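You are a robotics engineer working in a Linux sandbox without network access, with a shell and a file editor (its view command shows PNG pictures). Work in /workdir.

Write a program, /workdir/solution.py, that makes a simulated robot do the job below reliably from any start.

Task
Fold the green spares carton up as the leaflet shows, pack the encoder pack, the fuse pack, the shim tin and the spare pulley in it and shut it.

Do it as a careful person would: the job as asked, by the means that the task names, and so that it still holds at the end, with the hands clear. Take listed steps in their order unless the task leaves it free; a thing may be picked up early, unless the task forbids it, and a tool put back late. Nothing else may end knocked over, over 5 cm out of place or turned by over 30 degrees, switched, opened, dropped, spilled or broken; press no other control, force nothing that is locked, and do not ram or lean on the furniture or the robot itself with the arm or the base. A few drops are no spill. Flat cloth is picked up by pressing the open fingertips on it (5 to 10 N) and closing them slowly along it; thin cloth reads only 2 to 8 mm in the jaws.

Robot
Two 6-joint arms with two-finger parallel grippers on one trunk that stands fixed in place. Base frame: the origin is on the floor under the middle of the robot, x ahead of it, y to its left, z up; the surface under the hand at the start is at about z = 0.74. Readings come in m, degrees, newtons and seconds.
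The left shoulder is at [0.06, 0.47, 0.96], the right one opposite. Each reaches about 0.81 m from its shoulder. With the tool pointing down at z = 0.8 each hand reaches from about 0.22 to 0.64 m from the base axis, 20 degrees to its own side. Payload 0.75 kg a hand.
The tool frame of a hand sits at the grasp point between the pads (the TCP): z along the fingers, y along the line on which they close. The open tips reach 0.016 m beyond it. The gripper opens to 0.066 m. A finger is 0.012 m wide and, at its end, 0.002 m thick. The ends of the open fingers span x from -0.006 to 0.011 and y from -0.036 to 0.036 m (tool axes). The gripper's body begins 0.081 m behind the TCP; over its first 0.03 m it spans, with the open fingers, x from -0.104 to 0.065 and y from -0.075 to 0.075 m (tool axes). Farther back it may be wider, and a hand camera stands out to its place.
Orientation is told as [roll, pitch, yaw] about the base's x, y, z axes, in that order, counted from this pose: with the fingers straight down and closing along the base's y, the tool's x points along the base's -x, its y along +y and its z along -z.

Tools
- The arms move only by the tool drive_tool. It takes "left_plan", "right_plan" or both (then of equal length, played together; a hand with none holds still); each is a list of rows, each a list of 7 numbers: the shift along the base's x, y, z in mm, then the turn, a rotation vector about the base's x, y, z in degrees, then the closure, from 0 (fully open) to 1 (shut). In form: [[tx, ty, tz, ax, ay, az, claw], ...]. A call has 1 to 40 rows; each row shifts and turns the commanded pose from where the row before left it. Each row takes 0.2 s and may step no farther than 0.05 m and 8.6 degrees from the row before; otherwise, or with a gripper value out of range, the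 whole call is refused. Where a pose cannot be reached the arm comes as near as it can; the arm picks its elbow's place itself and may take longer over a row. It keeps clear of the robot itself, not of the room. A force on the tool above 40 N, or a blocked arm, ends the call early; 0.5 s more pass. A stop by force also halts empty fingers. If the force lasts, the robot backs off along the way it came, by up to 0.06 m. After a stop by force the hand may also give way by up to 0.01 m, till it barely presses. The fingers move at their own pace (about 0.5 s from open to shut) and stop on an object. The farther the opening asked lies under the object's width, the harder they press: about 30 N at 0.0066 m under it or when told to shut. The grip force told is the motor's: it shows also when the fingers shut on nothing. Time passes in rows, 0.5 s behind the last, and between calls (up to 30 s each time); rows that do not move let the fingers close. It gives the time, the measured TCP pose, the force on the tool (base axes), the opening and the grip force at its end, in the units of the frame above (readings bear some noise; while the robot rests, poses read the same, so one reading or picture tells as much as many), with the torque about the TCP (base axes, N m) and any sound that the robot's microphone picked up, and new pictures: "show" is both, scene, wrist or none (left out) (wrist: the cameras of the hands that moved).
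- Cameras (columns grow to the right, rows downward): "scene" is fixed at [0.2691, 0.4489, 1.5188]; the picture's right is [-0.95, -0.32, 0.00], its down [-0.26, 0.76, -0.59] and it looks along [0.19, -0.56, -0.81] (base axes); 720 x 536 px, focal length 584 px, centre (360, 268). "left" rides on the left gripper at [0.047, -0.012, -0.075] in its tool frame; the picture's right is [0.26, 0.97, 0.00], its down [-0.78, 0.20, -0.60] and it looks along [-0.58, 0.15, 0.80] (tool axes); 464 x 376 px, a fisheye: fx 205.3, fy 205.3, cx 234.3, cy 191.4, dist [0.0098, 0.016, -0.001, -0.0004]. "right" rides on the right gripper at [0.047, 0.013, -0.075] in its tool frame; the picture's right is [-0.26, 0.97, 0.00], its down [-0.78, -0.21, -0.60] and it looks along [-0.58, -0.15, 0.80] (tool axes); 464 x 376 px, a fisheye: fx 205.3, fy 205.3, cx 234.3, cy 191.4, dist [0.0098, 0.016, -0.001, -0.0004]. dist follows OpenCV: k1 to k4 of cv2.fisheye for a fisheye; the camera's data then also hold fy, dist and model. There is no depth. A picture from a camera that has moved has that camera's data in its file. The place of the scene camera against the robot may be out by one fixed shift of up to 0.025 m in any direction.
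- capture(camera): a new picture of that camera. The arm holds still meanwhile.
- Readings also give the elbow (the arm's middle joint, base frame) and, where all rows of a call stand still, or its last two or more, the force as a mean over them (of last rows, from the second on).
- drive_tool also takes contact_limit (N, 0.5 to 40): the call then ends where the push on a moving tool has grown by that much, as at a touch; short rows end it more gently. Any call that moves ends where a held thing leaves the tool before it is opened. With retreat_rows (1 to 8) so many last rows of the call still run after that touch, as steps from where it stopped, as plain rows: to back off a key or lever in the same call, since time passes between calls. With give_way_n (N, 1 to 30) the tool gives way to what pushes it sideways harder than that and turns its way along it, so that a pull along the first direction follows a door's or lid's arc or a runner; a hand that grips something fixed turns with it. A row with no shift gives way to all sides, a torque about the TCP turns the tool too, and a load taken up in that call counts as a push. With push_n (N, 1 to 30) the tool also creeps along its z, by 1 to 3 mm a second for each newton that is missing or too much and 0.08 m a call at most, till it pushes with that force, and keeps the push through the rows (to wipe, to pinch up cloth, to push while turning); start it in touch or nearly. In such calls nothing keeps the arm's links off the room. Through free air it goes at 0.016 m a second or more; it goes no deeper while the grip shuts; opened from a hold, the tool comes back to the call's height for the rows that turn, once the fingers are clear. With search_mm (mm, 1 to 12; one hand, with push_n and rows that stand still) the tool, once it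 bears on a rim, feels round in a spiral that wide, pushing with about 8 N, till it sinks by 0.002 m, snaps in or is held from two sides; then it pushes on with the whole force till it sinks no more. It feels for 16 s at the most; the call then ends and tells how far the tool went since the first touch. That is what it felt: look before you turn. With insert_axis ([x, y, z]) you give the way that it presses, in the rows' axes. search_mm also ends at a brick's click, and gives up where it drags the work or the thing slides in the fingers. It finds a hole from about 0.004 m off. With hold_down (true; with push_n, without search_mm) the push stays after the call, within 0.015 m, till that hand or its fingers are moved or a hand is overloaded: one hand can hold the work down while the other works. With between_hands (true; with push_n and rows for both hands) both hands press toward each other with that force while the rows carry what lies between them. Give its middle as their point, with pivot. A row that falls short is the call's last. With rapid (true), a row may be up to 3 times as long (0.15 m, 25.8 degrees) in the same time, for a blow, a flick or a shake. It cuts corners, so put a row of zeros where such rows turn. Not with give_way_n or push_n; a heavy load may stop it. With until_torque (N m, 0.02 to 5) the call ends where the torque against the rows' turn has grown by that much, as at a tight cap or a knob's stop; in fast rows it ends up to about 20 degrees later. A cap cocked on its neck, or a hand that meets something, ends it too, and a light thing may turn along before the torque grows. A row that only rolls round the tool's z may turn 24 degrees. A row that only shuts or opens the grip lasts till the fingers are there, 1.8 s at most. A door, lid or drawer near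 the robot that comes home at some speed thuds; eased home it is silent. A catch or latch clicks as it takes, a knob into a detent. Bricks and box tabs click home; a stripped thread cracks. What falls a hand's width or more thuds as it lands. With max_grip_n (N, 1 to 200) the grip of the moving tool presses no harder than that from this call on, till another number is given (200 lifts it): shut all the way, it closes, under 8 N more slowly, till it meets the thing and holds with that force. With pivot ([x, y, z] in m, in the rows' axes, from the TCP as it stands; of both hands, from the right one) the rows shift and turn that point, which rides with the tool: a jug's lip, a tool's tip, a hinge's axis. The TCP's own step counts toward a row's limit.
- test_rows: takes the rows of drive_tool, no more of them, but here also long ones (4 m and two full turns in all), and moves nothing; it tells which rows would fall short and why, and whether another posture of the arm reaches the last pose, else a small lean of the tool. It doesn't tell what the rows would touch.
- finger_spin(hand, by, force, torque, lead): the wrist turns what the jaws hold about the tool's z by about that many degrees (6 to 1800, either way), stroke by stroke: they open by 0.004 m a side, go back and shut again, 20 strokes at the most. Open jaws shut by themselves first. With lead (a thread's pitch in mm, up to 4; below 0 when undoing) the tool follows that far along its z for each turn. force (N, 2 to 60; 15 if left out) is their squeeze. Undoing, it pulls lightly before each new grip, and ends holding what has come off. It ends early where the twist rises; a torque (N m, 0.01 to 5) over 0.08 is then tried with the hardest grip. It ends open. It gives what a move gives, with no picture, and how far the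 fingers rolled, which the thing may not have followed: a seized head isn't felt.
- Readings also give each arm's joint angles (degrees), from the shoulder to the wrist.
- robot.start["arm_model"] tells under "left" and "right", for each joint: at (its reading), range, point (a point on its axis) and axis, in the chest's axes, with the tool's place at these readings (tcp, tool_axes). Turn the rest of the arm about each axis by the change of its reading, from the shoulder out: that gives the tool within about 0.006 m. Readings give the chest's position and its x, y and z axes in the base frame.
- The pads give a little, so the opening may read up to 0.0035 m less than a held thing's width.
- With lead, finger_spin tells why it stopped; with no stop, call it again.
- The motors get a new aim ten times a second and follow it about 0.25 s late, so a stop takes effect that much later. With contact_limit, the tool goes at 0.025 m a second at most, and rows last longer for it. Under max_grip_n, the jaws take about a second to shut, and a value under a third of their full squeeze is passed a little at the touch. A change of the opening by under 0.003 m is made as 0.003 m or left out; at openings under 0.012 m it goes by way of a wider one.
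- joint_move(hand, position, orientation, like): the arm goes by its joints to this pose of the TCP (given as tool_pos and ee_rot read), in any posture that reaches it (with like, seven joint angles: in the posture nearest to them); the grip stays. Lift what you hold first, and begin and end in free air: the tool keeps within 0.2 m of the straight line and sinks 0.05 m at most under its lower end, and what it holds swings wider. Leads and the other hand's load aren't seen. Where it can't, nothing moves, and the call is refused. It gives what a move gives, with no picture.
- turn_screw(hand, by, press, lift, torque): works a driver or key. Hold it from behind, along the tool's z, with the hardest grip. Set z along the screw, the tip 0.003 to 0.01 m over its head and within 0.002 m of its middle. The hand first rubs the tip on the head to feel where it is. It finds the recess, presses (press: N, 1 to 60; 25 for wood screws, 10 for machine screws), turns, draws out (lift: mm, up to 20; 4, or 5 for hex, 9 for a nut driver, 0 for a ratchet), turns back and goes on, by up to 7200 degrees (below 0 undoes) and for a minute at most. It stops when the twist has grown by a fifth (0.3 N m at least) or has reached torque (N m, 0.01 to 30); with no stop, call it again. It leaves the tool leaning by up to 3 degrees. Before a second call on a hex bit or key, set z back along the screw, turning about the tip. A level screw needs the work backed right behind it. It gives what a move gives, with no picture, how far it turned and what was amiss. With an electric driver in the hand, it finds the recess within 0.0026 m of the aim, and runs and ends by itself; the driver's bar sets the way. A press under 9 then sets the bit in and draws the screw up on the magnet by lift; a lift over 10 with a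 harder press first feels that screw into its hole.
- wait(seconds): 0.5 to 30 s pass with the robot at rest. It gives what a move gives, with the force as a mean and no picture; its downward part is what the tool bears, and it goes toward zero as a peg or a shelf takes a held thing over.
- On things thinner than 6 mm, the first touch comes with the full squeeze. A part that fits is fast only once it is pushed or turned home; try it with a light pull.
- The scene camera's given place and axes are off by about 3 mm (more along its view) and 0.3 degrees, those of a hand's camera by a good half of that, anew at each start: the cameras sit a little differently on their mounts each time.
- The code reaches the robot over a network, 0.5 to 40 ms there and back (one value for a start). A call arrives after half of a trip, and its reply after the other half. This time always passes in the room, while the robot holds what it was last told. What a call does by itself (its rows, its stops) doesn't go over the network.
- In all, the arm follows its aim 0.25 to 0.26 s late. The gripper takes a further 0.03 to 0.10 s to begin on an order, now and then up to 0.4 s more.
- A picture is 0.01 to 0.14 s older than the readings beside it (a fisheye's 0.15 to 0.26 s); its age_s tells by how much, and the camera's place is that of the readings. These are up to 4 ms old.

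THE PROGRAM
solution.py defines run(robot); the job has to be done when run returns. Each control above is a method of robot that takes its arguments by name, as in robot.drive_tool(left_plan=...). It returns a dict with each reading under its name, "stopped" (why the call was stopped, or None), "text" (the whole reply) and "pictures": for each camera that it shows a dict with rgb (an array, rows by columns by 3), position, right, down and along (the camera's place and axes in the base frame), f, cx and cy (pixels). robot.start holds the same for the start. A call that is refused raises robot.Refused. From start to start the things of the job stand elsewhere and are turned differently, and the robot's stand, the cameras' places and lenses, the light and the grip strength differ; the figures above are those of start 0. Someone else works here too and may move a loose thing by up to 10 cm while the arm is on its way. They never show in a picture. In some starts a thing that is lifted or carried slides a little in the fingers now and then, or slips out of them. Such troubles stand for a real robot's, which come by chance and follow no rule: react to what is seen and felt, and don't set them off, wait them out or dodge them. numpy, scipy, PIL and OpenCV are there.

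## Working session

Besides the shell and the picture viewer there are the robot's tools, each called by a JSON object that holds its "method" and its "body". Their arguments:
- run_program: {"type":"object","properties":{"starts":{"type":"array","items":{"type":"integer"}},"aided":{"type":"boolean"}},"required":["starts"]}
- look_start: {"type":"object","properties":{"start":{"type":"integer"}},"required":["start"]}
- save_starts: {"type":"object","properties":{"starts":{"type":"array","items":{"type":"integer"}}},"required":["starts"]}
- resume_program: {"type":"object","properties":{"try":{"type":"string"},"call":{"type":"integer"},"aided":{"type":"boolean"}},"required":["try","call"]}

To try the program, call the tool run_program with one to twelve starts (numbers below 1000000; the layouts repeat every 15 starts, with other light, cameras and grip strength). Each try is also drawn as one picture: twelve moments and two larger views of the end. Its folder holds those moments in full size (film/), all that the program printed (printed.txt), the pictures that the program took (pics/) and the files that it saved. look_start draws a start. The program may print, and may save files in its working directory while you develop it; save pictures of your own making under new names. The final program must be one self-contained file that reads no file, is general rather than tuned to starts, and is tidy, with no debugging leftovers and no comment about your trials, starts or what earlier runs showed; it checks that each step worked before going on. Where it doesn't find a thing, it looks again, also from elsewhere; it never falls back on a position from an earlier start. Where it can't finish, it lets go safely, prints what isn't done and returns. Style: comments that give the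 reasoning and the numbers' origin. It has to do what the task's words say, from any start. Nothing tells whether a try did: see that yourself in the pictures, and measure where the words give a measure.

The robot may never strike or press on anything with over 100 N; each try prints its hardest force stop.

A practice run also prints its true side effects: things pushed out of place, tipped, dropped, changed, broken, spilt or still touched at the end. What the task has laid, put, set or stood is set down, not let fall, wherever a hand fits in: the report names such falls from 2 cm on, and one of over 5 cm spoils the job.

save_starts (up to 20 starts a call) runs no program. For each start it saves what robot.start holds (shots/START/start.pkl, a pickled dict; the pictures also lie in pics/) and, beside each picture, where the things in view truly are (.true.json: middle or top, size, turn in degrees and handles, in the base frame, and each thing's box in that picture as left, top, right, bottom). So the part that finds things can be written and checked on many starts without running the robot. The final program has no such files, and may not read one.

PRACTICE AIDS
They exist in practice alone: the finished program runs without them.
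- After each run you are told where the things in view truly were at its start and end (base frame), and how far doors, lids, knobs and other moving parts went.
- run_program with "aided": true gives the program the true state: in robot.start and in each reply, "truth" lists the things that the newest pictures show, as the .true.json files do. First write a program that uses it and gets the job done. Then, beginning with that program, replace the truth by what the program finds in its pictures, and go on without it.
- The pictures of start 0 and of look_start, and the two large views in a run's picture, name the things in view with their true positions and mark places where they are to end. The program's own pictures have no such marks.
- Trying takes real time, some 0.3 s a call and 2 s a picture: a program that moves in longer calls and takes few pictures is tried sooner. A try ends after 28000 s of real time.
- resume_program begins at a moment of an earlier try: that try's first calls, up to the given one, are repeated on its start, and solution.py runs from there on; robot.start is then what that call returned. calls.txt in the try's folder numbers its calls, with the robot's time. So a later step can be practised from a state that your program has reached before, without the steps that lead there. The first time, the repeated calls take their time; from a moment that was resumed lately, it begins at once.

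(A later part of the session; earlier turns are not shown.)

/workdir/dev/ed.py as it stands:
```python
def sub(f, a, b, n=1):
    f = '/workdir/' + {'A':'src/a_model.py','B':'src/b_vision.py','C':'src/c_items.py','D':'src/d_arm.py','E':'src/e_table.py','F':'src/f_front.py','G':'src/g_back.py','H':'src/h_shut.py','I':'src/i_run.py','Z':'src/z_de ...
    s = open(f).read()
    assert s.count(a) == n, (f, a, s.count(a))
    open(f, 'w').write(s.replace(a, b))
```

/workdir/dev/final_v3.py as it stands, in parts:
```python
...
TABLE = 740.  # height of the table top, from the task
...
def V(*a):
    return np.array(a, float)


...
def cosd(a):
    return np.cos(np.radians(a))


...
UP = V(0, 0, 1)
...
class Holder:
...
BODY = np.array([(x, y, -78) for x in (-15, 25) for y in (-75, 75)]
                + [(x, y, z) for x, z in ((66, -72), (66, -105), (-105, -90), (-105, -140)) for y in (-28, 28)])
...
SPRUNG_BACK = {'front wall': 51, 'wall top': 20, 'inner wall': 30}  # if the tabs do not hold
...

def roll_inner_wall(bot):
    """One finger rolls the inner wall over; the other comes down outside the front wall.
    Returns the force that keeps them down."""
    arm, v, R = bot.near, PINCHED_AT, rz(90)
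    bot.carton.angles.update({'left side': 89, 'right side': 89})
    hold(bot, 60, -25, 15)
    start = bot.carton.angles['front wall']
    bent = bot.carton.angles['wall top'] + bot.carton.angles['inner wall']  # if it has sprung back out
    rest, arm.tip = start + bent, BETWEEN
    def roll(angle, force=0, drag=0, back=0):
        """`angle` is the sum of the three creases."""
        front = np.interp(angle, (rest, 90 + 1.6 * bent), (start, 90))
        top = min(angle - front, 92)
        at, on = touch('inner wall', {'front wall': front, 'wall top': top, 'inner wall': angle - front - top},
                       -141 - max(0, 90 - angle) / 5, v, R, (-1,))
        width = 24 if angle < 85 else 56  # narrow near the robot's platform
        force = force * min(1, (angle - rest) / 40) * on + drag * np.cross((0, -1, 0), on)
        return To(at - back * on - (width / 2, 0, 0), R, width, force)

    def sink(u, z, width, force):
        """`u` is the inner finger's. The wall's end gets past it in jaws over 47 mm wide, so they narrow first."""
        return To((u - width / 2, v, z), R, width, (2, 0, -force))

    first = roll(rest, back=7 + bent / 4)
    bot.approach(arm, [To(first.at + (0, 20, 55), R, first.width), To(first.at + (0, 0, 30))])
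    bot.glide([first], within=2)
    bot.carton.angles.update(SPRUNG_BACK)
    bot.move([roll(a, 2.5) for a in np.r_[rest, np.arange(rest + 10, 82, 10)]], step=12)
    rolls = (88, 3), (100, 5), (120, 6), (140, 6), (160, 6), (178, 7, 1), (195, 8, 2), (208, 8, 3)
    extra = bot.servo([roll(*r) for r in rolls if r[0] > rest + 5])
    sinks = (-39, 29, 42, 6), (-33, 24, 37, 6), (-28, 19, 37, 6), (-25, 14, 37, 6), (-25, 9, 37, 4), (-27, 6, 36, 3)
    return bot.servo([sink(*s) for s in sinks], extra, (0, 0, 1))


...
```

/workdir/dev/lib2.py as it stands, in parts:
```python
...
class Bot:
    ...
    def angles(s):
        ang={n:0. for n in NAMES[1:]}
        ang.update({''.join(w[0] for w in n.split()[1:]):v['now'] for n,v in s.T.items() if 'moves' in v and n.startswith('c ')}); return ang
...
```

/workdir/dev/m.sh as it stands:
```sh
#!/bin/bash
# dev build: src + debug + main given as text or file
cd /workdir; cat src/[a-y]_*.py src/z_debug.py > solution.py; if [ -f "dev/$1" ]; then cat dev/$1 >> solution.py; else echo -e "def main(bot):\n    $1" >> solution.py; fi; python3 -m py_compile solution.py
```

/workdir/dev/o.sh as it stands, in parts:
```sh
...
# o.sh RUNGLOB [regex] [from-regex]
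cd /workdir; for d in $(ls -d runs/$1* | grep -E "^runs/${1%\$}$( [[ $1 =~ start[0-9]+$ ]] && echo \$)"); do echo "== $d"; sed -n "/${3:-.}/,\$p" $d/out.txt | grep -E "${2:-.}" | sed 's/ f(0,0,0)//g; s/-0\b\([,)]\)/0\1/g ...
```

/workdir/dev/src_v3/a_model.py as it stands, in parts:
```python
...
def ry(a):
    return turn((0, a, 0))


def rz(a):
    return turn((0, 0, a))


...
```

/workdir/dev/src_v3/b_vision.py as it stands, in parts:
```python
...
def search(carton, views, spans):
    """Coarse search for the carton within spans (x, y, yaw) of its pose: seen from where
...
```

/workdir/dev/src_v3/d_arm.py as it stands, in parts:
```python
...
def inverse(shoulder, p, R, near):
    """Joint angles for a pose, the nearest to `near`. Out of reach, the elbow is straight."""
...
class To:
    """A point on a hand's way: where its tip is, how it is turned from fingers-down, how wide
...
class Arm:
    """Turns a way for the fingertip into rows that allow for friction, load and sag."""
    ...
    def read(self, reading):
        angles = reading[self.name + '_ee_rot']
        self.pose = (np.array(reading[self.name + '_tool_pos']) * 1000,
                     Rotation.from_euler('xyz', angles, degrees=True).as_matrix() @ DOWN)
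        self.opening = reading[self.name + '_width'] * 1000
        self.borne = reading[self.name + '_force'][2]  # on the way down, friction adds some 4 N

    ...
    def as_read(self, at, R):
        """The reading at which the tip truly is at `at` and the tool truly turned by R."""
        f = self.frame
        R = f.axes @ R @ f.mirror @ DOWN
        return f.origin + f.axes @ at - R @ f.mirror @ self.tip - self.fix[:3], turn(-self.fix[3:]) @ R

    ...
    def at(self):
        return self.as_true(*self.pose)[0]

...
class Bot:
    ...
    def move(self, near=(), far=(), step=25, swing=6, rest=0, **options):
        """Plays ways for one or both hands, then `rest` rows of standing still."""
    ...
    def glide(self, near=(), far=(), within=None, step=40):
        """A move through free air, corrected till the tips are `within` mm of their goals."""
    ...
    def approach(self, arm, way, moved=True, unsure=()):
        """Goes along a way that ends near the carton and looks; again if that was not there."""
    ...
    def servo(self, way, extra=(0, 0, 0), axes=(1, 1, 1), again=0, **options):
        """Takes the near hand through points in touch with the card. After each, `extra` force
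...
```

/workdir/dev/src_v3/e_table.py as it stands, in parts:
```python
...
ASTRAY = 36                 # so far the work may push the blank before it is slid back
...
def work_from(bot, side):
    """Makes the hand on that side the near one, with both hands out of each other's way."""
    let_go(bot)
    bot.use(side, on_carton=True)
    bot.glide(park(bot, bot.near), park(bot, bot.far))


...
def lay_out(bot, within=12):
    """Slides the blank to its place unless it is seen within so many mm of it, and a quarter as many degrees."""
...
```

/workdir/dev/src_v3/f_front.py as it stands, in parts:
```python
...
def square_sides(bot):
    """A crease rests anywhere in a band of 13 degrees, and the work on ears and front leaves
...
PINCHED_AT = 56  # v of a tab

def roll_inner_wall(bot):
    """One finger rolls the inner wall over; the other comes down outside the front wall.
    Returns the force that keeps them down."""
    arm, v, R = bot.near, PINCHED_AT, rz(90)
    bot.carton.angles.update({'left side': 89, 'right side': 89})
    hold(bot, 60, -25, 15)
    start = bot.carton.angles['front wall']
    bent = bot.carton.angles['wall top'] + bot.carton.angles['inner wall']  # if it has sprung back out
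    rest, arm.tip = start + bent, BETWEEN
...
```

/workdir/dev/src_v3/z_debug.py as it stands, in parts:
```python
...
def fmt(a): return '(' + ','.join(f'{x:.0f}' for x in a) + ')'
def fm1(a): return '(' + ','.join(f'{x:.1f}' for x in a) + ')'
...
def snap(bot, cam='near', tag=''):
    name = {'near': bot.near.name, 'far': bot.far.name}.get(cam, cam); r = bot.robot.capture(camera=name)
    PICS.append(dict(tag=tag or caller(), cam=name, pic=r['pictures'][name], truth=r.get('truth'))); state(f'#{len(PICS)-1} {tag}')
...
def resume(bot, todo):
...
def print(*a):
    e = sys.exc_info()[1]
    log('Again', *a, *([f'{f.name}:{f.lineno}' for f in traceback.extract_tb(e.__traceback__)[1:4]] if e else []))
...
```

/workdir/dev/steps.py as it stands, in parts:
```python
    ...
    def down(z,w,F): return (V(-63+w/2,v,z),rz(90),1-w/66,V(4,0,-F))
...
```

View /workdir/runs/103_start66/film.png

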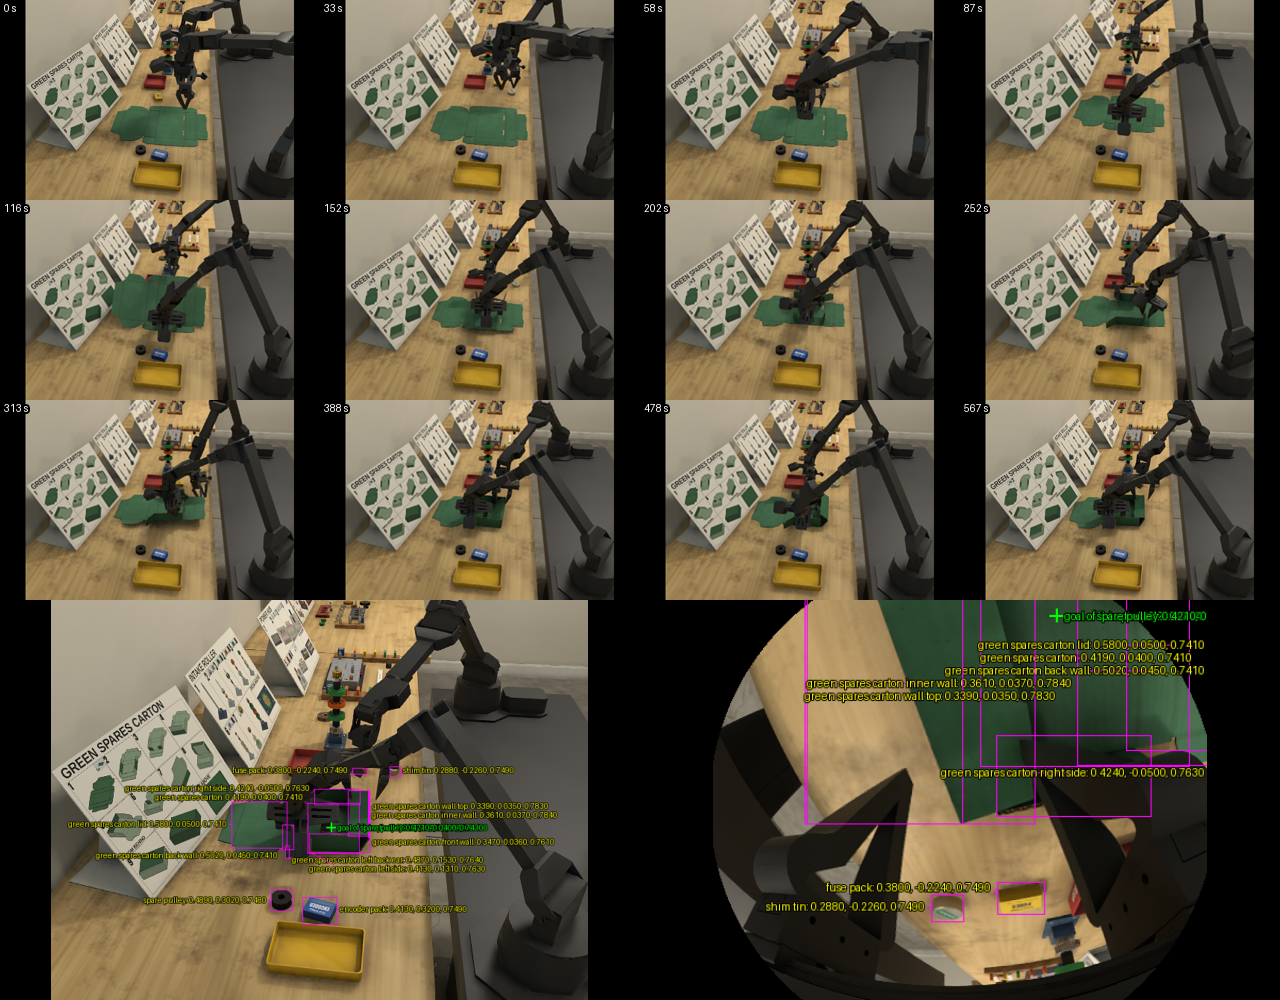

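```bash
cd /workdir; sed -n '/MARK front/,$p' runs/103_start66/out.txt | sed 's/ f(0,0,0)//g; s/ L(.*w66\/0//; s/roll_inner_wall/riw/; s/stopped in row//' | cut -c1-135 | grep -E "riw|pinch|Again" | sed -n '5,12p;27,200p' | awk 'NR<=30 || NR>=50'; sed -n '/    def servo/,$p' src/d_arm.py
```

```text
[381] riw:1643 R(-96,57,82) e(6.3,0.5,1.4) f(3,0,0) F(5,-13,-2) w56/0 
[382] riw:1643 R(-83,60,83) e(6.5,3.6,1.7) f(4,1,-1) F(-7,9,1) w56/0 
[382] riw:1643 R(-72,59,79) e(2.4,3.4,0.9) f(4,-0,-4) F(-8,9,5) w56/0 
[383] riw:1643 R(-60,59,68) e(3.3,3.6,-2.3) f(3,-3,-7) F(-7,9,4) w56/0 
[384] riw:1643 R(-55,59,57) e(0.7,3.3,-1.6) f(1,-3,-8) F(-4,9,6) w56/0 
[384] riw:1643 R(-53,58,47) e(0.6,1.7,-0.2) f(1,-5,-9) F(-0,4,7) w56/0 
[385] riw:1643 R(-56,56,33) e(-2.2,0.0,-4.6) f(-0,-6,-11) F(1,4,8) w57/0 
[386] riw:1643 R(-59,55,28) e(-3.4,-0.4,-3.6) f(-2,-4,-8) F(1,3,6) w57/1 
[442] riw:1643 R(-88,57,62) e(0.9,0.7,-0.1) f(1,0,-1) F(-5,10,1) w56/0 
[442] riw:1643 R(-74,61,53) e(2.2,4.9,-1.6) f(1,-0,-4) F(-6,8,2) w56/0 
[443] riw:1643 R(-70,60,44) e(-2.1,3.7,-2.4) f(2,-2,-7) F(-7,10,6) w56/0 
[444] riw:1643 R(-67,56,43) e(-3.9,0.6,4.5) f(2,-4,-9) F(-13,21,20) w54/0 
[445] riw:1643 R(-65,54,23) e(-4.8,-1.4,-9.4) f(4,-8,-14) F(-5,7,2) w56/0 
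[446] riw:1645 R(-60,55,25) e(-0.3,0.1,-3.8) f(2,0,-5) F(-5,1,2) w42/0 
[447] riw:1645 R(-53,54,25) e(0.0,0.0,0.0) F(-1,2,-1) w38/1 STOP  1 (right hand): the held thing left the tool; the commanded pose is n
[449] riw:1645 R(-53,57,18) e(-1.5,1.6,-5.6) f(2,0,-3) F(3,-7,-4) w37/1 
[450] riw:1645 R(-46,56,20) e(-0.9,1.2,1.1) f(2,0,2) F(-10,12,4) w38/3 
[451] riw:1645 R(-45,55,16) e(-2.7,-0.2,2.0) f(2,0,1) F(-8,9,6) w38/4 
[451] riw:1645 R(-44,54,13) e(-1.7,-1.2,3.9) f(2,0,1) F(-8,8,6) w38/5 
[453] riw:1645 R(-44,53,10) e(-0.9,-2.0,4.1) f(2,0,-1) F(-6,5,7) w37/5 L(66,-32,6) e(1.4,-0.4,0.2) f(-1,2,-15) F(3,-0,17) w65/0 
[454] pinch:928 R(-64,54,3) e(-5.4,-2.5,-2.2) f(0,0,-1) F(7,-11,-0) w33/20 
[456] pinch:930 R(-64,54,3) e(-0.3,0.1,-2.0) f(0,0,3) F(7,-11,-4) w32/18 
Again Trying to roll the inner wall in and lock it: the double wall is not in the fingers lock_front:1684 pinch:932
[496] riw:1638 R(-120,57,106) e(-0.1,1.4,-3.6) F(-3,7,1) w56/0 
   >> #43 riw:1638 r m0.80 fix(-3.9,1.6,-4.1,-1.4,-4.8,2.3) true (412,43,1) est (4.8,-5.4,-0.2)  ls=92 rs=92 lfe=88 rfe=88 lbe=-45 rbe=
[497] riw:1639 R(-119,59,77) e(0.7,2.7,-2.4) F(-3,4,2) w56/0 
[499] riw:1639 R(-119,57,79) e(0.7,1.0,0.0) F(-4,7,1) w56/0 
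[500] riw:1641 R(-99,54,58) e(-0.6,-1.7,1.2) F(-5,8,2) w56/0 
[500] riw:1643 R(-83,56,50) e(1.4,0.5,-0.6) f(1,0,-3) F(-7,9,1) w56/0 
[501] riw:1643 R(-79,56,44) e(-2.7,0.3,-0.2) f(1,0,-6) F(-9,8,8) w55/0 
[567] riw:1643 R(-69,54,44) e(0.0,0.0,0.0) F(7,-9,2) w56/0 STOP  2 (right hand): the force on the tool passed its limit at 40 N (the re
Again Trying to roll the inner wall in and lock it:  2 (right hand): the force on the tool passed its limit at 40 N (the readings are f
    def servo(self, way, extra=(0, 0, 0), axes=(1, 1, 1), again=0, **options):
        """Takes the near hand through points in touch with the card. After each, `extra` force
        is added for what it still falls short along the given axes (the waist yields 5 mm to a
        newton), and the holder is braced against the push. Returns that force."""
        extra = V(*extra) * axes
        for to in way + way[-1:] * again:
            force, at, far = to.force + extra, to.at, ()
            if self.holder:
                at, far = at + self.holder.drift(), [To(force=self.holder.force(force))]
            for last in (False, False, True):
                self.near.set_out()
                try:
                    self.move([To(at, to.R, to.width, force)], far, **options)
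                    break
                except Stopped as stop:  # card that slides between the fingers counts as lost
                    if last or 'left the tool' not in str(stop):
                        raise
            extra = self.near.make_up(extra, at, axes)
            if self.holder:
                self.holder.brace()
        return extra


class Holder:
    """A hand that holds the carton where it has got hold of it."""

    def __init__(self, arm, press, grip):
        """It presses down with one force and can bear the other sideways."""
        self.arm, self.press, self.grip = arm, -press * UP, grip
        self.anchor, self.extra = arm.pose[0], np.zeros(3)

    def force(self, push):
        """The table's friction takes about half of a push on the carton."""
        along = self.extra - 0.5 * push * [1, 1, 0]
        return self.press + along / max(1, norm(along) / self.grip)

    def drift(self):
        """How far the carton has been pushed along with the hand."""
        return self.arm.frame.axes.T @ (self.arm.pose[0] - self.anchor) * [1, 1, 0]

    def brace(self):
        self.extra[:2] = np.clip(self.extra - 0.5 * self.arm.spring() @ self.drift(), -8, 8)[:2]
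```

```bash
cd /workdir; python3 - <<'E'
import re,glob
for f in sorted(glob.glob('runs/0[89]*/out.txt')+glob.glob('runs/1*/out.txt')):
    L=open(f).read().split('\n'); T='\n'.join(L)
    g=[int(x) for x in re.findall(r'R\(\S+\) e\(\S+\) f\(\S+\) F\(\S+\) w0/(\d+)',T)]
    for i,l in enumerate(L):
        if ' pinch:' in l and 'roll_inner' in L[i-1]:
            a=re.search(r'R\((\S+)\) e\(\S+\) f\((\S+)\) F\((\S+)\) (w\S+)',L[i-1]); b=re.search(r'R\((\S+)\) e\(\S+\) f\((\S+)\) F\((\S+)\) (w\S+)',l)
            c=re.search(r'(w\d+/\d+)',L[i+1]) if ' pinch:' in L[i+1] else None
            z=[re.search(r'fix\((\S+)\)',x)[1].split(',')[2] for x in L[:i] if '>>' in x and 'roll_inner' in x][-1:]
            print(f[5:16].replace('start',''),a[1],a[4],'>',b[1],'f'+b[2].split(',')[2],'F'+b[3].split(',')[2],b[4],c and c[1] or '',z and z[0],max(g or [0]))
E
```

```text
081_7/ -44,52,11 w36/4 > -53,52,9 f-1 F2 w15/24 w8/25 0.4 0
082_11 -43,56,8 w36/2 > -52,56,8 f-2 F0 w18/17 w9/19 2.4 17
082_20 -47,55,4 w35/0 > -55,56,4 f2 F-8 w8/33  -1.6 26
082_23 -46,55,2 w35/3 > -59,57,3 f2 F-10 w8/19  1.5 26
082_27 -43,56,9 w37/4 > -56,57,5 f-2 F0 w8/26  1.4 21
082_28 -43,57,5 w35/0 > -57,56,5 f1 F-4 w8/29  0.4 26
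088_22 -46,55,4 w37/3 > -58,56,5 f3 F-7 w8/25  1.0 23
088_26 -41,56,7 w37/6 > -54,55,7 f5 F-5 w9/24  1.5 24
088_32 -47,54,8 w36/2 > -63,54,4 f0 F-4 w24/32 w21/32 -1.4 26
088_32 -42,56,3 w36/2 > -53,57,3 f2 F-5 w8/26  -2.0 26
088_33 -46,54,3 w36/3 > -59,56,4 f3 F-10 w9/16  -0.7 26
088_34 -46,53,8 w36/4 > -59,56,5 f-1 F-4 w8/24  1.0 26
088_36 -43,57,2 w37/6 > -54,56,5 f9 F-11 w9/14  -5.1 19
092_24 -42,54,4 w36/3 > -56,55,4 f1 F-3 w8/23  0.4 24
092_25 -45,54,8 w36/3 > -54,55,6 f-2 F-4 w18/18 w8/18 -1.9 18
092_29 -46,54,5 w36/4 > -58,54,5 f5 F-9 w9/21  1.0 26
092_34 -46,55,4 w35/2 > -58,56,5 f2 F-7 w9/18  0.6 26
092_46 -44,55,4 w35/1 > -57,55,4 f1 F-3 w8/21  2.2 24
092_50 -44,55,9 w38/4 > -54,55,7 f-1 F-2 w17/18 w8/18 -1.0 18
095_19 -45,56,4 w36/2 > -57,57,4 f0 F-3 w9/12  0.1 26
095_21 -45,57,1 w36/3 > -55,59,1 f2 F-9 w8/26  -5.7 26
095_22 -46,55,6 w36/4 > -57,55,5 f1 F-5 w8/25  1.3 23
095_27 -44,56,8 w36/3 > -57,55,7 f-1 F-1 w8/20  0.9 21
095_28 -44,56,5 w36/2 > -56,55,6 f-0 F-2 w8/33  0.6 27
095_29 -43,52,6 w35/4 > -55,54,5 f1 F-7 w8/27  0.6 26
098_30 -48,54,7 w36/5 > -59,56,6 f-0 F-5 w8/26  4.1 26
098_31 -44,55,5 w36/2 > -55,55,6 f1 F-3 w16/14 w9/15 3.7 19
098_35 -44,55,4 w35/3 > -56,56,4 f1 F-7 w9/14  -1.6 26
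098_37 -46,54,8 w36/4 > -58,54,6 f-2 F-4 w8/33  2.5 26
098_38 -45,55,2 w36/3 > -59,56,2 f2 F-9 w8/25  1.2 26
098_44 -46,55,4 w35/3 > -60,56,4 f1 F-6 w8/29  2.1 26
099_30 -47,54,8 w36/4 > -59,55,7 f-2 F-0 w8/33  4.0 26
101_39 -44,57,4 w36/2 > -57,57,4 f1 F-0 w8/22  -0.3 26
101_40 -43,56,4 w36/2 > -56,57,5 f0 F-5 w8/18  -0.9 23
101_41 -44,54,8 w36/4 > -56,55,7 f-2 F-4 w8/24  1.1 26
101_42 -44,56,4 w36/3 > -57,56,4 f-0 F-0 w8/33  1.1 26
101_43 -43,56,5 w35/2 > -56,56,6 f1 F-5 w8/28  0.8 26
101_47 -44,56,2 w34/2 > -56,55,3 f4 F-10 w8/19  -1.1 26
103_66 -44,57,3 w37/4 > -52,59,3 f8 F-9 w29/18 w29/16 -3.0 0
103_66 -44,53,10 w37/5 > -64,54,3 f-1 F-0 w33/20 w32/18 -4.3 0
103_66 -44,52,7 w38/9 > -54,57,5 f8 F-10 w33/18 w33/18 -4.1 0
```

```bash
cd /workdir; cat > dev/x8.py <<'E'
def stall(bot):
    work_from(bot, -1); lay_out(bot, ASTRAY); arm = bot.near; bot.clicked = False
    square_sides(bot); press = roll_inner_wall(bot)
    bot.move([To((arm.at[0] - 14, PINCHED_AT, 5), width=0, force=press)], step=12, rest=4, max_grip_n=200)
    snap(bot, 'far'); snap(bot, 'near')
def remedy(bot):
    arm = bot.near
    for by in (-4, -8, -12, 0):
        bot.move([To((*arm.at[:2], 6), ry(by) @ rz(90))], rest=3); snap(bot, 'near')
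def main(bot):
    resume(bot, [('front', None), ('stall', partial(stall, bot)), ('remedy', partial(remedy, bot))])
E
dev/m.sh x8.py
```

```text
(no output)
```

{"method": "resume_program", "body": {"try": "103_start66", "call": 191, "aided": true}}

```text
start 66: the program ran to its end; ended at 404 s after 51 calls; force stops 0; side effects: kit box is still touched; kit box front is still touched; kit box inner is still touched; picture: runs/104_start66/film.png
truly, at the start (base frame, m): green spares carton middle [0.389, 0.121, 0.741], turned -88.0 degrees; encoder pack middle [0.413, 0.32, 0.749], turned -14.0 degrees; green spares carton inside top [0.391, 0.121, 0.743], turned -88.0 degrees; fuse pack middle [0.472, -0.077, 0.749], turned 106.0 degrees; shim tin middle [0.308, -0.143, 0.749], turned 119.0 degrees; spare pulley middle [0.489, 0.302, 0.748], turned 88.0 degrees; green spares carton right front ear middle [0.307, 0.005, 0.741], turned to -0.0 degrees (shut 90.0, open 0.0); green spares carton right side middle [0.392, 0.008, 0.741], turned to 0.0 degrees (shut 90.0, open 0.0); green spares carton right back ear middle [0.475, 0.01, 0.741], turned to 0.0 degrees (shut 90.0, open 0.0); green spares carton left front ear middle [0.3, 0.231, 0.741], turned to -0.0 degrees (shut 90.0, open 0.0); green spares carton left side middle [0.386, 0.234, 0.741], turned to 0.0 degrees (shut 90.0, open 0.0); green spares carton front wall middle [0.306, 0.118, 0.741], turned to -0.0 degrees (shut 90.0, open 0.0); green spares carton wall top middle [0.281, 0.117, 0.741], turned to -0.0 degrees (shut 90.0, open 0.0); yellow tray middle [0.405, 0.42, 0.752], turned -180.0 degrees; green spares carton inner wall middle [0.256, 0.117, 0.741], turned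 to 0.0 degrees (shut 90.0, open 0.0); green spares carton back wall middle [0.472, 0.123, 0.741], turned to -0.0 degrees (shut 90.0, open 0.0)
truly, at the end (base frame, m): green spares carton middle [0.405, 0.05, 0.741], turned -92.0 degrees; encoder pack middle [0.413, 0.32, 0.749], turned -14.0 degrees; green spares carton inside top [0.407, 0.05, 0.743], turned -92.0 degrees; shim tin middle [0.288, -0.226, 0.749], turned 119.0 degrees; spare pulley middle [0.489, 0.302, 0.748], turned 88.0 degrees; green spares carton back wall middle [0.488, 0.048, 0.741], turned to 0.0 degrees (shut 90.0, open 0.0); green spares carton front wall middle [0.344, 0.052, 0.763], turned to 89.9 degrees (shut 90.0, open 0.0); green spares carton inner wall middle [0.35, 0.052, 0.765], turned to 108.6 degrees (shut 90.0, open 0.0); green spares carton right side middle [0.403, -0.04, 0.763], turned to 91.7 degrees (shut 90.0, open 0.0); green spares carton wall top middle [0.347, 0.052, 0.786], turned to 71.6 degrees (shut 90.0, open 0.0); green spares carton left back ear middle [0.484, 0.156, 0.763], turned to -45.1 degrees (shut 90.0, open 0.0); green spares carton left side middle [0.408, 0.141, 0.763], turned to 91.7 degrees (shut 90.0, open 0.0); green spares carton lid middle [0.566, 0.046, 0.742], turned to -0.0 degrees (shut 90.0, open 0.0); green spares carton left front ear middle [0.349, 0.116, 0.762], turned to 89.6 degrees (shut 90.0, open 0.0); green spares carton left lid wing middle [0.572, 0.149, 0.742], turned to 1.4 degrees (shut 90.0, open 0.0); green spares carton right back ear middle [0.478, -0.059, 0.763], turned to -43.0 degrees (shut 90.0, open 0.0)
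truly, parts that move: green spares carton right front ear turns from 90 (shut) to 0 (open) degrees: -0 at the start, -78.8 to 141.2 on the way, 89.6 at the end; green spares carton right side turns from 90 (shut) to 0 (open) degrees: 0 at the start, 0 to 161 on the way, 91.7 at the end; green spares carton right back ear turns from 90 (shut) to 0 (open) degrees: 0 at the start, -78.8 to 0.1 on the way, -43 at the end; green spares carton left front ear turns from 90 (shut) to 0 (open) degrees: -0 at the start, -78.9 to 137.5 on the way, 89.6 at the end; green spares carton left side turns from 90 (shut) to 0 (open) degrees: 0 at the start, 0 to 161 on the way, 91.7 at the end; green spares carton front wall turns from 90 (shut) to 0 (open) degrees: -0 at the start, -0 to 90.7 on the way, 89.9 at the end; green spares carton wall top turns from 90 (shut) to 0 (open) degrees: -0 at the start, -0 to 97.7 on the way, 71.6 at the end; green spares carton inner wall turns from 90 (shut) to 0 (open) degrees: 0 at the start, 0 to 109.9 on the way, 108.6 at the end
```

```bash
cd /workdir; sed 's/ f(0,0,0)//g; s/ L(.*w66\/0//; s/roll_inner_wall/riw/' runs/104*/out.txt | cut -c1-170 | tail -19
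```

```text
[389] riw:1645 R(-44,57,20) e(2.6,1.0,0.9) f(2,0,-3) F(-7,9,7) w38/1 
[391] riw:1645 R(-45,56,16) e(0.0,0.0,0.0) F(2,-1,0) w37/0 STOP stopped in row 1 (right hand): the held thing left the tool; the commanded pose is now the measured one 
[392] riw:1645 R(-43,60,2) e(0.7,4.1,-12.0) f(2,0,-4) F(5,-10,2) w36/18 
[393] riw:1645 R(-41,58,5) e(1.6,2.7,-4.4) f(2,0,5) F(-11,17,-0) w38/7 
[395] riw:1645 R(-42,57,5) e(1.8,3.0,-1.4) f(2,0,6) F(-7,11,2) w37/6 
[396] stall:2375 R(-52,56,7) e(3.7,-0.5,1.5) f(0,0,9) F(5,-9,-11) w8/21 
   >> #4  true (407,51,-1) est None tilt 1 lbe=-45 rbe=-43 wt=70 iw=110
   >> #5  true (407,51,-1) est None tilt 1 lbe=-45 rbe=-43 wt=70 iw=110
MARK stall call 233 t 397.4
[399] remedy:2380 R(-52,56,4) e(0.6,0.4,-1.7) F(6,-10,-2) w9/21 
   >> #6  true (407,52,-1) est None  lbe=-45 rbe=-43 wt=70 iw=110
[400] remedy:2380 R(-51,57,3) e(1.0,1.0,-2.6) F(8,-12,-5) w10/21 
   >> #7  true (407,52,-1) est None  lbe=-45 rbe=-43 wt=70 iw=110
[402] remedy:2380 R(-49,58,3) e(1.9,0.9,-2.8) F(9,-12,-7) w12/21 !!NEAR {'r-carton': 8}
   >> #8  true (407,51,-1) est None  lbe=-45 rbe=-43 wt=68 iw=108
[403] remedy:2380 R(-54,56,5) e(-5.7,-2.1,-1.0) F(-8,9,2) w8/21 
   >> #9  true (405,50,-2) est None  lbe=-45 rbe=-43 wt=72 iw=109
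MARK remedy call 242 t 404.2
END t=404 calls=242 pics=10 real=83 cpu=1 from 10:18:18
```

```bash
cd /workdir; awk '$0 ~ /39[4-9]\./' runs/103_start66/calls.txt | cut -c1-120 | head; cat > dev/x8.py <<'E'
def raw(bot, rows, tag):
    r = bot.robot.drive_tool(right_plan=rows); snap(bot, 'right', f"{tag} w{r['right_width']*1000:.0f}/{r['right_gripper_force']:.0f} {fm1(np.array(r['right_tool_pos'])*1000)} F{fmt(r['right_force'])}")
def main(bot):
    Z = [[0, 0, 0, 0, 0, 0, 1]] * 3
    raw(bot, Z, 'start')
    for i in range(3): raw(bot, [[1.1, 0, 0, 0, -4, 0, 1]] + Z, 'pitch')
    raw(bot, [[-1.1, 0, 0, 0, 4, 0, 1]] * 3 + Z, 'back')
E
dev/m.sh x8.py
```

```text
228 394.3 s drive_tool
229 396.0 s drive_tool
230 398.2 s drive_tool
231 399.6 s drive_tool
```

{"method": "resume_program", "body": {"try": "103_start66", "call": 230, "aided": true}}

```text
start 66: the program ran to its end; ended at 405 s after 10 calls; force stops 0; side effects: kit box is still touched; kit box front is still touched; kit box inner is still touched; picture: runs/105_start66/film.png
truly, at the start (base frame, m): green spares carton middle [0.389, 0.121, 0.741], turned -88.0 degrees; encoder pack middle [0.413, 0.32, 0.749], turned -14.0 degrees; green spares carton inside top [0.391, 0.121, 0.743], turned -88.0 degrees; fuse pack middle [0.472, -0.077, 0.749], turned 106.0 degrees; shim tin middle [0.308, -0.143, 0.749], turned 119.0 degrees; spare pulley middle [0.489, 0.302, 0.748], turned 88.0 degrees; green spares carton right front ear middle [0.307, 0.005, 0.741], turned to -0.0 degrees (shut 90.0, open 0.0); green spares carton right side middle [0.392, 0.008, 0.741], turned to 0.0 degrees (shut 90.0, open 0.0); green spares carton right back ear middle [0.475, 0.01, 0.741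], turned to 0.0 degrees (shut 90.0, open 0.0); green spares carton left front ear middle [0.3, 0.231, 0.741], turned to -0.0 degrees (shut 90.0, open 0.0); green spares carton left side middle [0.386, 0.234, 0.741], turned to 0.0 degrees (shut 90.0, open 0.0); green spares carton front wall middle [0.306, 0.118, 0.741], turned to -0.0 degrees (shut 90.0, open 0.0); green spares carton wall top middle [0.281, 0.117, 0.741], turned to -0.0 degrees (shut 90.0, open 0.0); yellow tray middle [0.405, 0.42, 0.752], turned -180.0 degrees; green spares carton inner wall middle [0.256, 0.117, 0.741], turned to 0.0 degrees (shut 90.0, open 0.0); green spares carton back wall middle [0.472, 0.123, 0.741], turned to -0.0 degrees (shut 90.0, open 0.0)
truly, at the end (base frame, m): green spares carton middle [0.401, 0.044, 0.749], turned -92.0 degrees; encoder pack middle [0.413, 0.32, 0.749], turned -14.0 degrees; green spares carton inside top [0.403, 0.044, 0.75], turned -92.0 degrees; fuse pack middle [0.38, -0.224, 0.749], turned -178.0 degrees; shim tin middle [0.288, -0.226, 0.749], turned 119.0 degrees; spare pulley middle [0.489, 0.302, 0.748], turned 88.0 degrees; green spares carton right front ear middle [0.344, -0.018, 0.776], turned to 89.5 degrees (shut 90.0, open 0.0); green spares carton back wall middle [0.484, 0.041, 0.741], turned to 6.6 degrees (shut 90.0, open 0.0); green spares carton right side middle [0.401, -0.047, 0.77], turned to 91.7 degrees (shut 90.0, open 0.0); green spares carton front wall middle [0.342, 0.045, 0.777], turned to 87.7 degrees (shut 90.0, open 0.0); green spares carton inner wall middle [0.356, 0.045, 0.784], turned to 116.6 degrees (shut 90.0, open 0.0); green spares carton wall top middle [0.346, 0.045, 0.801], turned to 34.9 degrees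 (shut 90.0, open 0.0); green spares carton left back ear middle [0.482, 0.149, 0.762], turned to -45.1 degrees (shut 90.0, open 0.0); green spares carton left side middle [0.407, 0.134, 0.77], turned to 91.8 degrees (shut 90.0, open 0.0); green spares carton lid middle [0.562, 0.039, 0.742], turned to 0.3 degrees (shut 90.0, open 0.0); green spares carton left front ear middle [0.348, 0.109, 0.776], turned to 89.5 degrees (shut 90.0, open 0.0)
truly, parts that move: green spares carton right front ear turns from 90 (shut) to 0 (open) degrees: -0 at the start, -0 to 90.1 on the way, 89.5 at the end; green spares carton right side turns from 90 (shut) to 0 (open) degrees: 0 at the start, 0 to 92.1 on the way, 91.7 at the end; green spares carton right back ear turns from 90 (shut) to 0 (open) degrees: 0 at the start, -43 to 0 on the way, -43 at the end; green spares carton left front ear turns from 90 (shut) to 0 (open) degrees: -0 at the start, -0 to 90.1 on the way, 89.5 at the end; green spares carton left side turns from 90 (shut) to 0 (open) degrees: 0 at the start, 0 to 92.1 on the way, 91.8 at the end; green spares carton front wall turns from 90 (shut) to 0 (open) degrees: -0 at the start, -0 to 90.7 on the way, 87.7 at the end; green spares carton wall top turns from 90 (shut) to 0 (open) degrees: -0 at the start, -0 to 87.1 on the way, 34.9 at the end; green spares carton inner wall turns from 90 (shut) to 0 (open) degrees: 0 at the start, 0 to 116.6 on the way, 116.6 at the end
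```

```bash
cd /workdir; cut -c1-200 runs/105*/out.txt; python3 dev/mont.py 105 0,1,3 3 420
```

```text
   >> #0 start w28/19 (350.0,-21.1,763.5) F(3,4,-5) true (401,44,-2) est None tilt 1 lbe=-45 fw=86 wt=49 iw=100
   >> #1 pitch w28/18 (349.4,-22.1,760.5) F(9,13,-4) true (401,44,-2) est None  lbe=-45 fw=87 wt=45 iw=106
   >> #2 pitch w29/20 (349.2,-22.9,759.9) F(9,13,-4) true (400,44,-2) est None  lbe=-45 fw=87 wt=40 iw=109
   >> #3 pitch w30/21 (349.1,-23.7,760.4) F(6,10,-2) true (400,44,-2) est None tilt 1 lbe=-45 fw=86 wt=38 iw=110
   >> #4 back w27/19 (351.2,-22.5,772.6) F(-7,-12,-4) true (401,44,-2) est None tilt 7 lbe=-45 wt=35 iw=117 bw=7
END t=405 calls=10 pics=5 real=14 cpu=0 from 10:21:57
```

View /tmp/m.png

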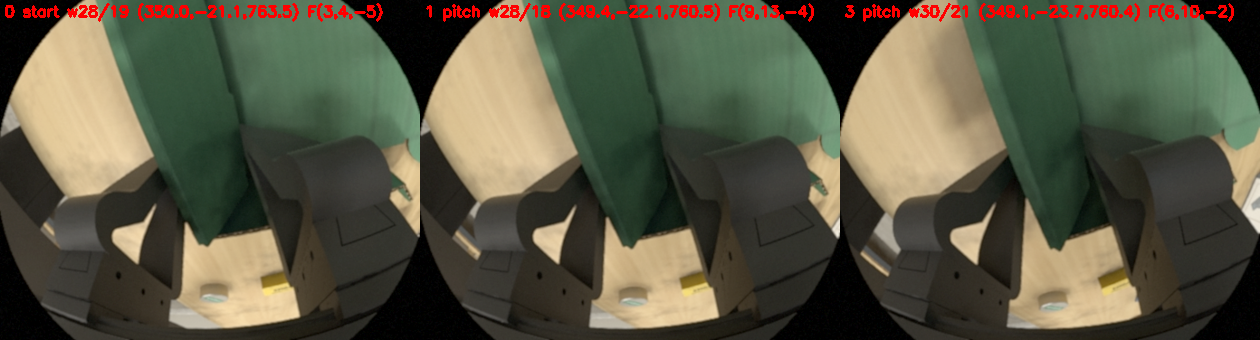

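```bash
cd /workdir
cat > dev/x8.py <<'E'
def raw(bot, rows, tag):
    r = bot.robot.drive_tool(right_plan=rows); snap(bot, 'right', f"{tag} w{r['right_width']*1000:.0f}/{r['right_gripper_force']:.0f} {fm1(np.array(r['right_tool_pos'])*1000)} F{fmt(r['right_force'])}")
def main(bot):
    def row(x, z, w): return [x, 0, z, 0, 0, 0, 1 - w / 66]
    for i in range(2):
        raw(bot, [row(0, 0, 36)] * 2, 'open')
        raw(bot, [row(0, 4, 36)] * 2 + [row(0, 0, 36)], 'up')
        raw(bot, [row(0, -4, 33), row(0, -4, 30), row(0, -4, 27), row(0, -3, 27), row(0, 0, 27)], 'down')
        raw(bot, [row(-3, 0, 0)] * 2 + [row(0, 0, 0)] * 3, 'shut')
        if bot.robot.last['right_width'] < 0.02: break
        raw(bot, [row(6, 7, 0)], 'reset')
E
dev/m.sh x8.py
```

```text
(no output)
```

{"method": "resume_program", "body": {"try": "103_start66", "call": 230, "aided": true}}

```text
start 66: the program ran to its end; ended at 411 s after 20 calls; force stops 0; side effects: kit box is still touched; kit box front is still touched; kit box roll is still touched; kit box inner is still touched; picture: runs/106_start66/film.png
truly, at the start (base frame, m): green spares carton middle [0.389, 0.121, 0.741], turned -88.0 degrees; encoder pack middle [0.413, 0.32, 0.749], turned -14.0 degrees; green spares carton inside top [0.391, 0.121, 0.743], turned -88.0 degrees; fuse pack middle [0.472, -0.077, 0.749], turned 106.0 degrees; shim tin middle [0.308, -0.143, 0.749], turned 119.0 degrees; spare pulley middle [0.489, 0.302, 0.748], turned 88.0 degrees; green spares carton right front ear middle [0.307, 0.005, 0.741], turned to -0.0 degrees (shut 90.0, open 0.0); green spares carton right side middle [0.392, 0.008, 0.741], turned to 0.0 degrees (shut 90.0, open 0.0);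 green spares carton right back ear middle [0.475, 0.01, 0.741], turned to 0.0 degrees (shut 90.0, open 0.0); green spares carton left front ear middle [0.3, 0.231, 0.741], turned to -0.0 degrees (shut 90.0, open 0.0); green spares carton left side middle [0.386, 0.234, 0.741], turned to 0.0 degrees (shut 90.0, open 0.0); green spares carton front wall middle [0.306, 0.118, 0.741], turned to -0.0 degrees (shut 90.0, open 0.0); green spares carton wall top middle [0.281, 0.117, 0.741], turned to -0.0 degrees (shut 90.0, open 0.0); yellow tray middle [0.405, 0.42, 0.752], turned -180.0 degrees; green spares carton inner wall middle [0.256, 0.117, 0.741], turned to 0.0 degrees (shut 90.0, open 0.0); green spares carton back wall middle [0.472, 0.123, 0.741], turned to -0.0 degrees (shut 90.0, open 0.0)
truly, at the end (base frame, m): green spares carton middle [0.4, 0.045, 0.742], turned -92.0 degrees; encoder pack middle [0.413, 0.32, 0.749], turned -14.0 degrees; green spares carton inside top [0.402, 0.045, 0.744], turned -92.0 degrees; fuse pack middle [0.38, -0.224, 0.749], turned -178.0 degrees; shim tin middle [0.288, -0.226, 0.749], turned 119.0 degrees; spare pulley middle [0.489, 0.302, 0.748], turned 88.0 degrees; green spares carton back wall middle [0.484, 0.042, 0.741], turned to 0.5 degrees (shut 90.0, open 0.0); green spares carton right side middle [0.398, -0.046, 0.764], turned to 91.7 degrees (shut 90.0, open 0.0); green spares carton front wall middle [0.332, 0.048, 0.763], turned to 70.8 degrees (shut 90.0, open 0.0); green spares carton inner wall middle [0.346, 0.047, 0.793], turned to 79.7 degrees (shut 90.0, open 0.0); green spares carton wall top middle [0.325, 0.048, 0.787], turned to 20.3 degrees (shut 90.0, open 0.0); green spares carton left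 back ear middle [0.48, 0.151, 0.763], turned to -45.1 degrees (shut 90.0, open 0.0); green spares carton left side middle [0.404, 0.136, 0.764], turned to 91.8 degrees (shut 90.0, open 0.0); green spares carton lid middle [0.562, 0.04, 0.742], turned to -0.0 degrees (shut 90.0, open 0.0); green spares carton left front ear middle [0.344, 0.111, 0.763], turned to 89.0 degrees (shut 90.0, open 0.0); green spares carton left lid wing middle [0.568, 0.142, 0.742], turned to 1.4 degrees (shut 90.0, open 0.0)
truly, parts that move: green spares carton right front ear turns from 90 (shut) to 0 (open) degrees: -0 at the start, -0 to -0 on the way, -0 at the end; green spares carton right side turns from 90 (shut) to 0 (open) degrees: 0 at the start, 0 to 91.7 on the way, 91.7 at the end; green spares carton right back ear turns from 90 (shut) to 0 (open) degrees: 0 at the start, 0 to 0 on the way, 0 at the end; green spares carton left front ear turns from 90 (shut) to 0 (open) degrees: -0 at the start, -0 to 89.5 on the way, 89 at the end; green spares carton left side turns from 90 (shut) to 0 (open) degrees: 0 at the start, 0 to 91.8 on the way, 91.8 at the end; green spares carton front wall turns from 90 (shut) to 0 (open) degrees: -0 at the start, -0 to 86.1 on the way, 70.8 at the end; green spares carton wall top turns from 90 (shut) to 0 (open) degrees: -0 at the start, -0 to 56.4 on the way, 20.3 at the end; green spares carton inner wall turns from 90 (shut) to 0 (open) degrees: 0 at the start, 0 to 98.6 on the way, 79.7 at the end
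```

```bash
cd /workdir; cut -c1-200 runs/106*/out.txt
```

```text
   >> #0 open w37/2 (352.2,-21.3,765.6) F(3,3,-0) true (400,45,-2) est None  ls=92 rs=92 lfe=89 lbe=-45 fw=82 wt=56 iw=80
   >> #1 up w37/6 (351.5,-22.1,766.9) F(6,9,-6) true (400,44,-2) est None  ls=92 rs=92 lfe=89 lbe=-45 fw=82 wt=56 iw=78
   >> #2 down w35/17 (350.6,-21.6,766.8) F(1,-1,1) true (400,44,-2) est None  lbe=-45 fw=82 wt=42 iw=94
   >> #3 shut w34/19 (350.5,-21.6,765.6) F(5,6,1) true (400,45,-2) est None  lbe=-45 fw=83 wt=40 iw=98
   >> #4 reset w34/20 (350.6,-21.8,767.4) F(-3,-5,-10) true (400,44,-2) est None tilt 1 lbe=-45 fw=83 wt=39 iw=99
   >> #5 open w39/14 (348.0,-19.6,769.5) F(4,6,-0) true (400,45,-2) est None  ls=92 rs=92 lfe=89 lbe=-45 fw=76 wt=29 iw=66
   >> #6 up w39/12 (347.0,-19.9,769.4) F(8,11,-10) true (400,45,-2) est None  ls=92 rs=92 lfe=89 lbe=-45 fw=75 wt=29 iw=68
   >> #7 down w38/19 (347.6,-19.1,769.4) F(-0,-1,5) true (400,45,-2) est None  ls=92 rs=92 lfe=89 lbe=-45 fw=75 wt=21 iw=75
   >> #8 shut w37/18 (344.0,-18.9,768.0) F(2,-0,2) true (400,45,-2) est None  ls=92 rs=92 lfe=89 lbe=-45 fw=71 wt=21 iw=80
   >> #9 reset w37/18 (344.6,-19.1,769.5) F(-5,-6,-8) true (400,45,-2) est None tilt 1 ls=92 rs=92 lfe=89 lbe=-45 fw=71 wt=20 iw=80
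END t=411 calls=20 pics=10 real=25 cpu=0 from 10:23:41
```

```bash
cd /workdir
python3 - <<'E'
exec(open('/workdir/dev/ed.py').read())
sub('F', '''def roll_inner_wall(bot):''', '''def push_roll_up(bot):
    """A roll that has sprung back lies on the ears, where a push from above gets nowhere. So the
    hand leans, for its outer finger to push the front wall up while the inner one keeps the roll down."""
    lean, top = ry(-25), -69 - 43 * cosd(bot.carton.angles['front wall'])

    def outer(u, z, width, force=(0, 0, 0)):
        return To(V(u, PINCHED_AT, z) + lean[:, 0] * width / 2, lean @ rz(90), width, force)

    bot.approach(bot.near, [outer(top - 4, 105, 46), outer(top - 4, 75, 46)])
    bot.glide([outer(top - 4, 48, 46)], within=2)
    bot.move([outer(top - 4, 29, 46, (0, 0, -1))], step=6, rest=1)
    bot.servo([outer(u, 28, 43, (3, 0, -2)) for u in np.linspace(top + 6, -62, 4)], axes=(1, 1, 0))


def roll_inner_wall(bot):''')
sub('F', "(rest, 90 + 1.6 * bent), (start, 90))", "(rest, min(175, 90 + 1.6 * bent)), (start, 90))")
sub('F', '''    first = roll(rest, back=7 + bent / 4)
    bot.approach(arm, [To(first.at + (0, 20, 55), R, first.width), To(first.at + (0, 0, 30))])
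    bot.glide([first], within=2)
    bot.carton.angles.update(SPRUNG_BACK)
    bot.move([roll(a, 2.5) for a in np.r_[rest, np.arange(rest + 10, 82, 10)]], step=12)
''', '''    if rest > 140:
        push_roll_up(bot)
        start, rest = 90, 160
    else:
        first = roll(rest, back=7 + bent / 4)
        bot.approach(arm, [To(first.at + (0, 20, 55), R, first.width), To(first.at + (0, 0, 30))])
        bot.glide([first], within=2)
        bot.move([roll(a, 2.5) for a in np.r_[rest, np.arange(rest + 10, 82, 10)]], step=12)
    bot.carton.angles.update(SPRUNG_BACK)
''')
sub('F', '''    sinks = (-39, 29, 42, 6), (-33, 24, 37, 6), (-28, 19, 37, 6), (-25, 14, 37, 6), (-25, 9, 37, 4), (-27, 6, 36, 3)
''', '''    # The wall's end sticks to the pad. So the jaws narrow on the way down, which draws the wall top
    # over; were they to shut at one height, they would buckle it upward.
    sinks = (-39, 29, 42, 6), (-33, 24, 37, 6), (-28, 19, 37, 6), (-26, 14, 37, 6), (-28, 9, 34, 6), (-31, 5, 31, 4)
''')
E
grep -n "^SPRUNG_BACK\|^def cosd\|cosd =\|^PINCHED_AT" src/*.py; sed -n '/^class Lag/,/def terms/p' src/d_arm.py
cat > /tmp/reach.py <<'E'
exec(open('/workdir/dev/final_v3.py').read())
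R0={f'{n}_{k}':v for n,s in (('left',1),('right',-1)) for k,v in (('ee_rot',[0,0,0]),('tool_pos',[.35,.15*s,1.0]),('width',.066),('force',[0,0,0]))}
arm=Arm('right',-1,R0)
for z,lean in (5,0),(5,24),(5,36),(5,48),(18,45),(18,50),(18,55),(18,60):
  o=[]
  for lim in 62,66:
    for d in range(800,500,-2):
        p,tool=arm.as_read(V(60+d*.766,-470+d*.643,z),rz(40)@ry(-lean)); q=inverse(arm.shoulder,p,tool,V(50,40,60,0,40,0))
        if q[1]<lim and q[2]>30: break
    o.append(f"q1<{lim}: d={d} q{np.round(q[[1,2,4]]).astype(int)}")
  print(z,lean,*o,'body',round((p+BODY@tool.T-TABLE*UP)[:,2].min()))
print([round(np.hypot(x-60,470-abs(y))) for x,y in ((606,-10),(536,-42),(561,-67),(634,177),(614,195),(584,201),(472,77))])
E
python3 /tmp/reach.py
```

```text
src/a_model.py:42:def cosd(a):
src/f_front.py:209:SPRUNG_BACK = {'front wall': 51, 'wall top': 20, 'inner wall': 30}  # if the tabs do not hold
src/f_front.py:210:PINCHED_AT = 56  # v of a tab
class Lag:
    """How far an arm stops short of its aim, learnt by a Kalman filter as it moves. Each joint
    lags by its slack (friction) in the sense it last moved in, by its sag under gravity and by
    some 0.2 degrees that hold only near a posture. The last six figures are the shift and turn
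    from the aim as counted here to the robot's own, which is never told."""

    def __init__(self):
        self.sense = np.zeros(6)
        self.x = np.r_[SLACK, 0, -1.4, np.zeros(16)]
        self.P = np.diag(np.r_[0.2 * SLACK, 0.1, 0.7, 0.5, 0.1, 0.3, 0.1, [0.2] * 6, np.zeros(6)] ** 2)

    def lose_aim(self, shoulder, q):
        """At the start and after a stop, the robot's aim is what keeps the arm where it is."""
        self.sense[:], self.x[18:] = 0, 0
        self.x[18:21] = self.aim(shoulder, q, 0)[0] - forward(shoulder, q)[0]
        self.P[18:], self.P[:, 18:] = 0, 0
        self.P[18:, 18:] = np.diag([4, 4, 6, 1, 1, 0.5]) ** 2

    def follow(self, change):
        self.sense = np.clip(self.sense + change / 0.1, -1, 1)
        keep = np.ones(24)
        keep[12:18] = np.exp(-norm(change) / 30)
        self.x *= keep
        self.P = self.P * np.outer(keep, keep) + np.diag(1 - keep ** 2) * 0.2 ** 2

    def terms(self, q):
5 0 q1<62: d=576 q[62 46 73] q1<66: d=588 q[66 37 77] body 93
5 24 q1<62: d=658 q[62 49 45] q1<66: d=670 q[65 41 49] body 60
5 36 q1<62: d=688 q[62 54 29] q1<66: d=702 q[65 46 33] body 39
5 48 q1<62: d=706 q[62 60 10] q1<66: d=724 q[66 51 15] body 17
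18 45 q1<62: d=710 q[62 56 18] q1<66: d=726 q[66 47 22] body 36
18 50 q1<62: d=716 q[62 58 10] q1<66: d=732 q[66 50 14] body 26
18 55 q1<62: d=718 q[62 62  2] q1<66: d=736 q[66 53  6] body 17
18 60 q1<62: d=718 q[62 65 -7] q1<66: d=738 q[66 56 -2] body 7
[714, 640, 643, 644, 618, 589, 569]
```

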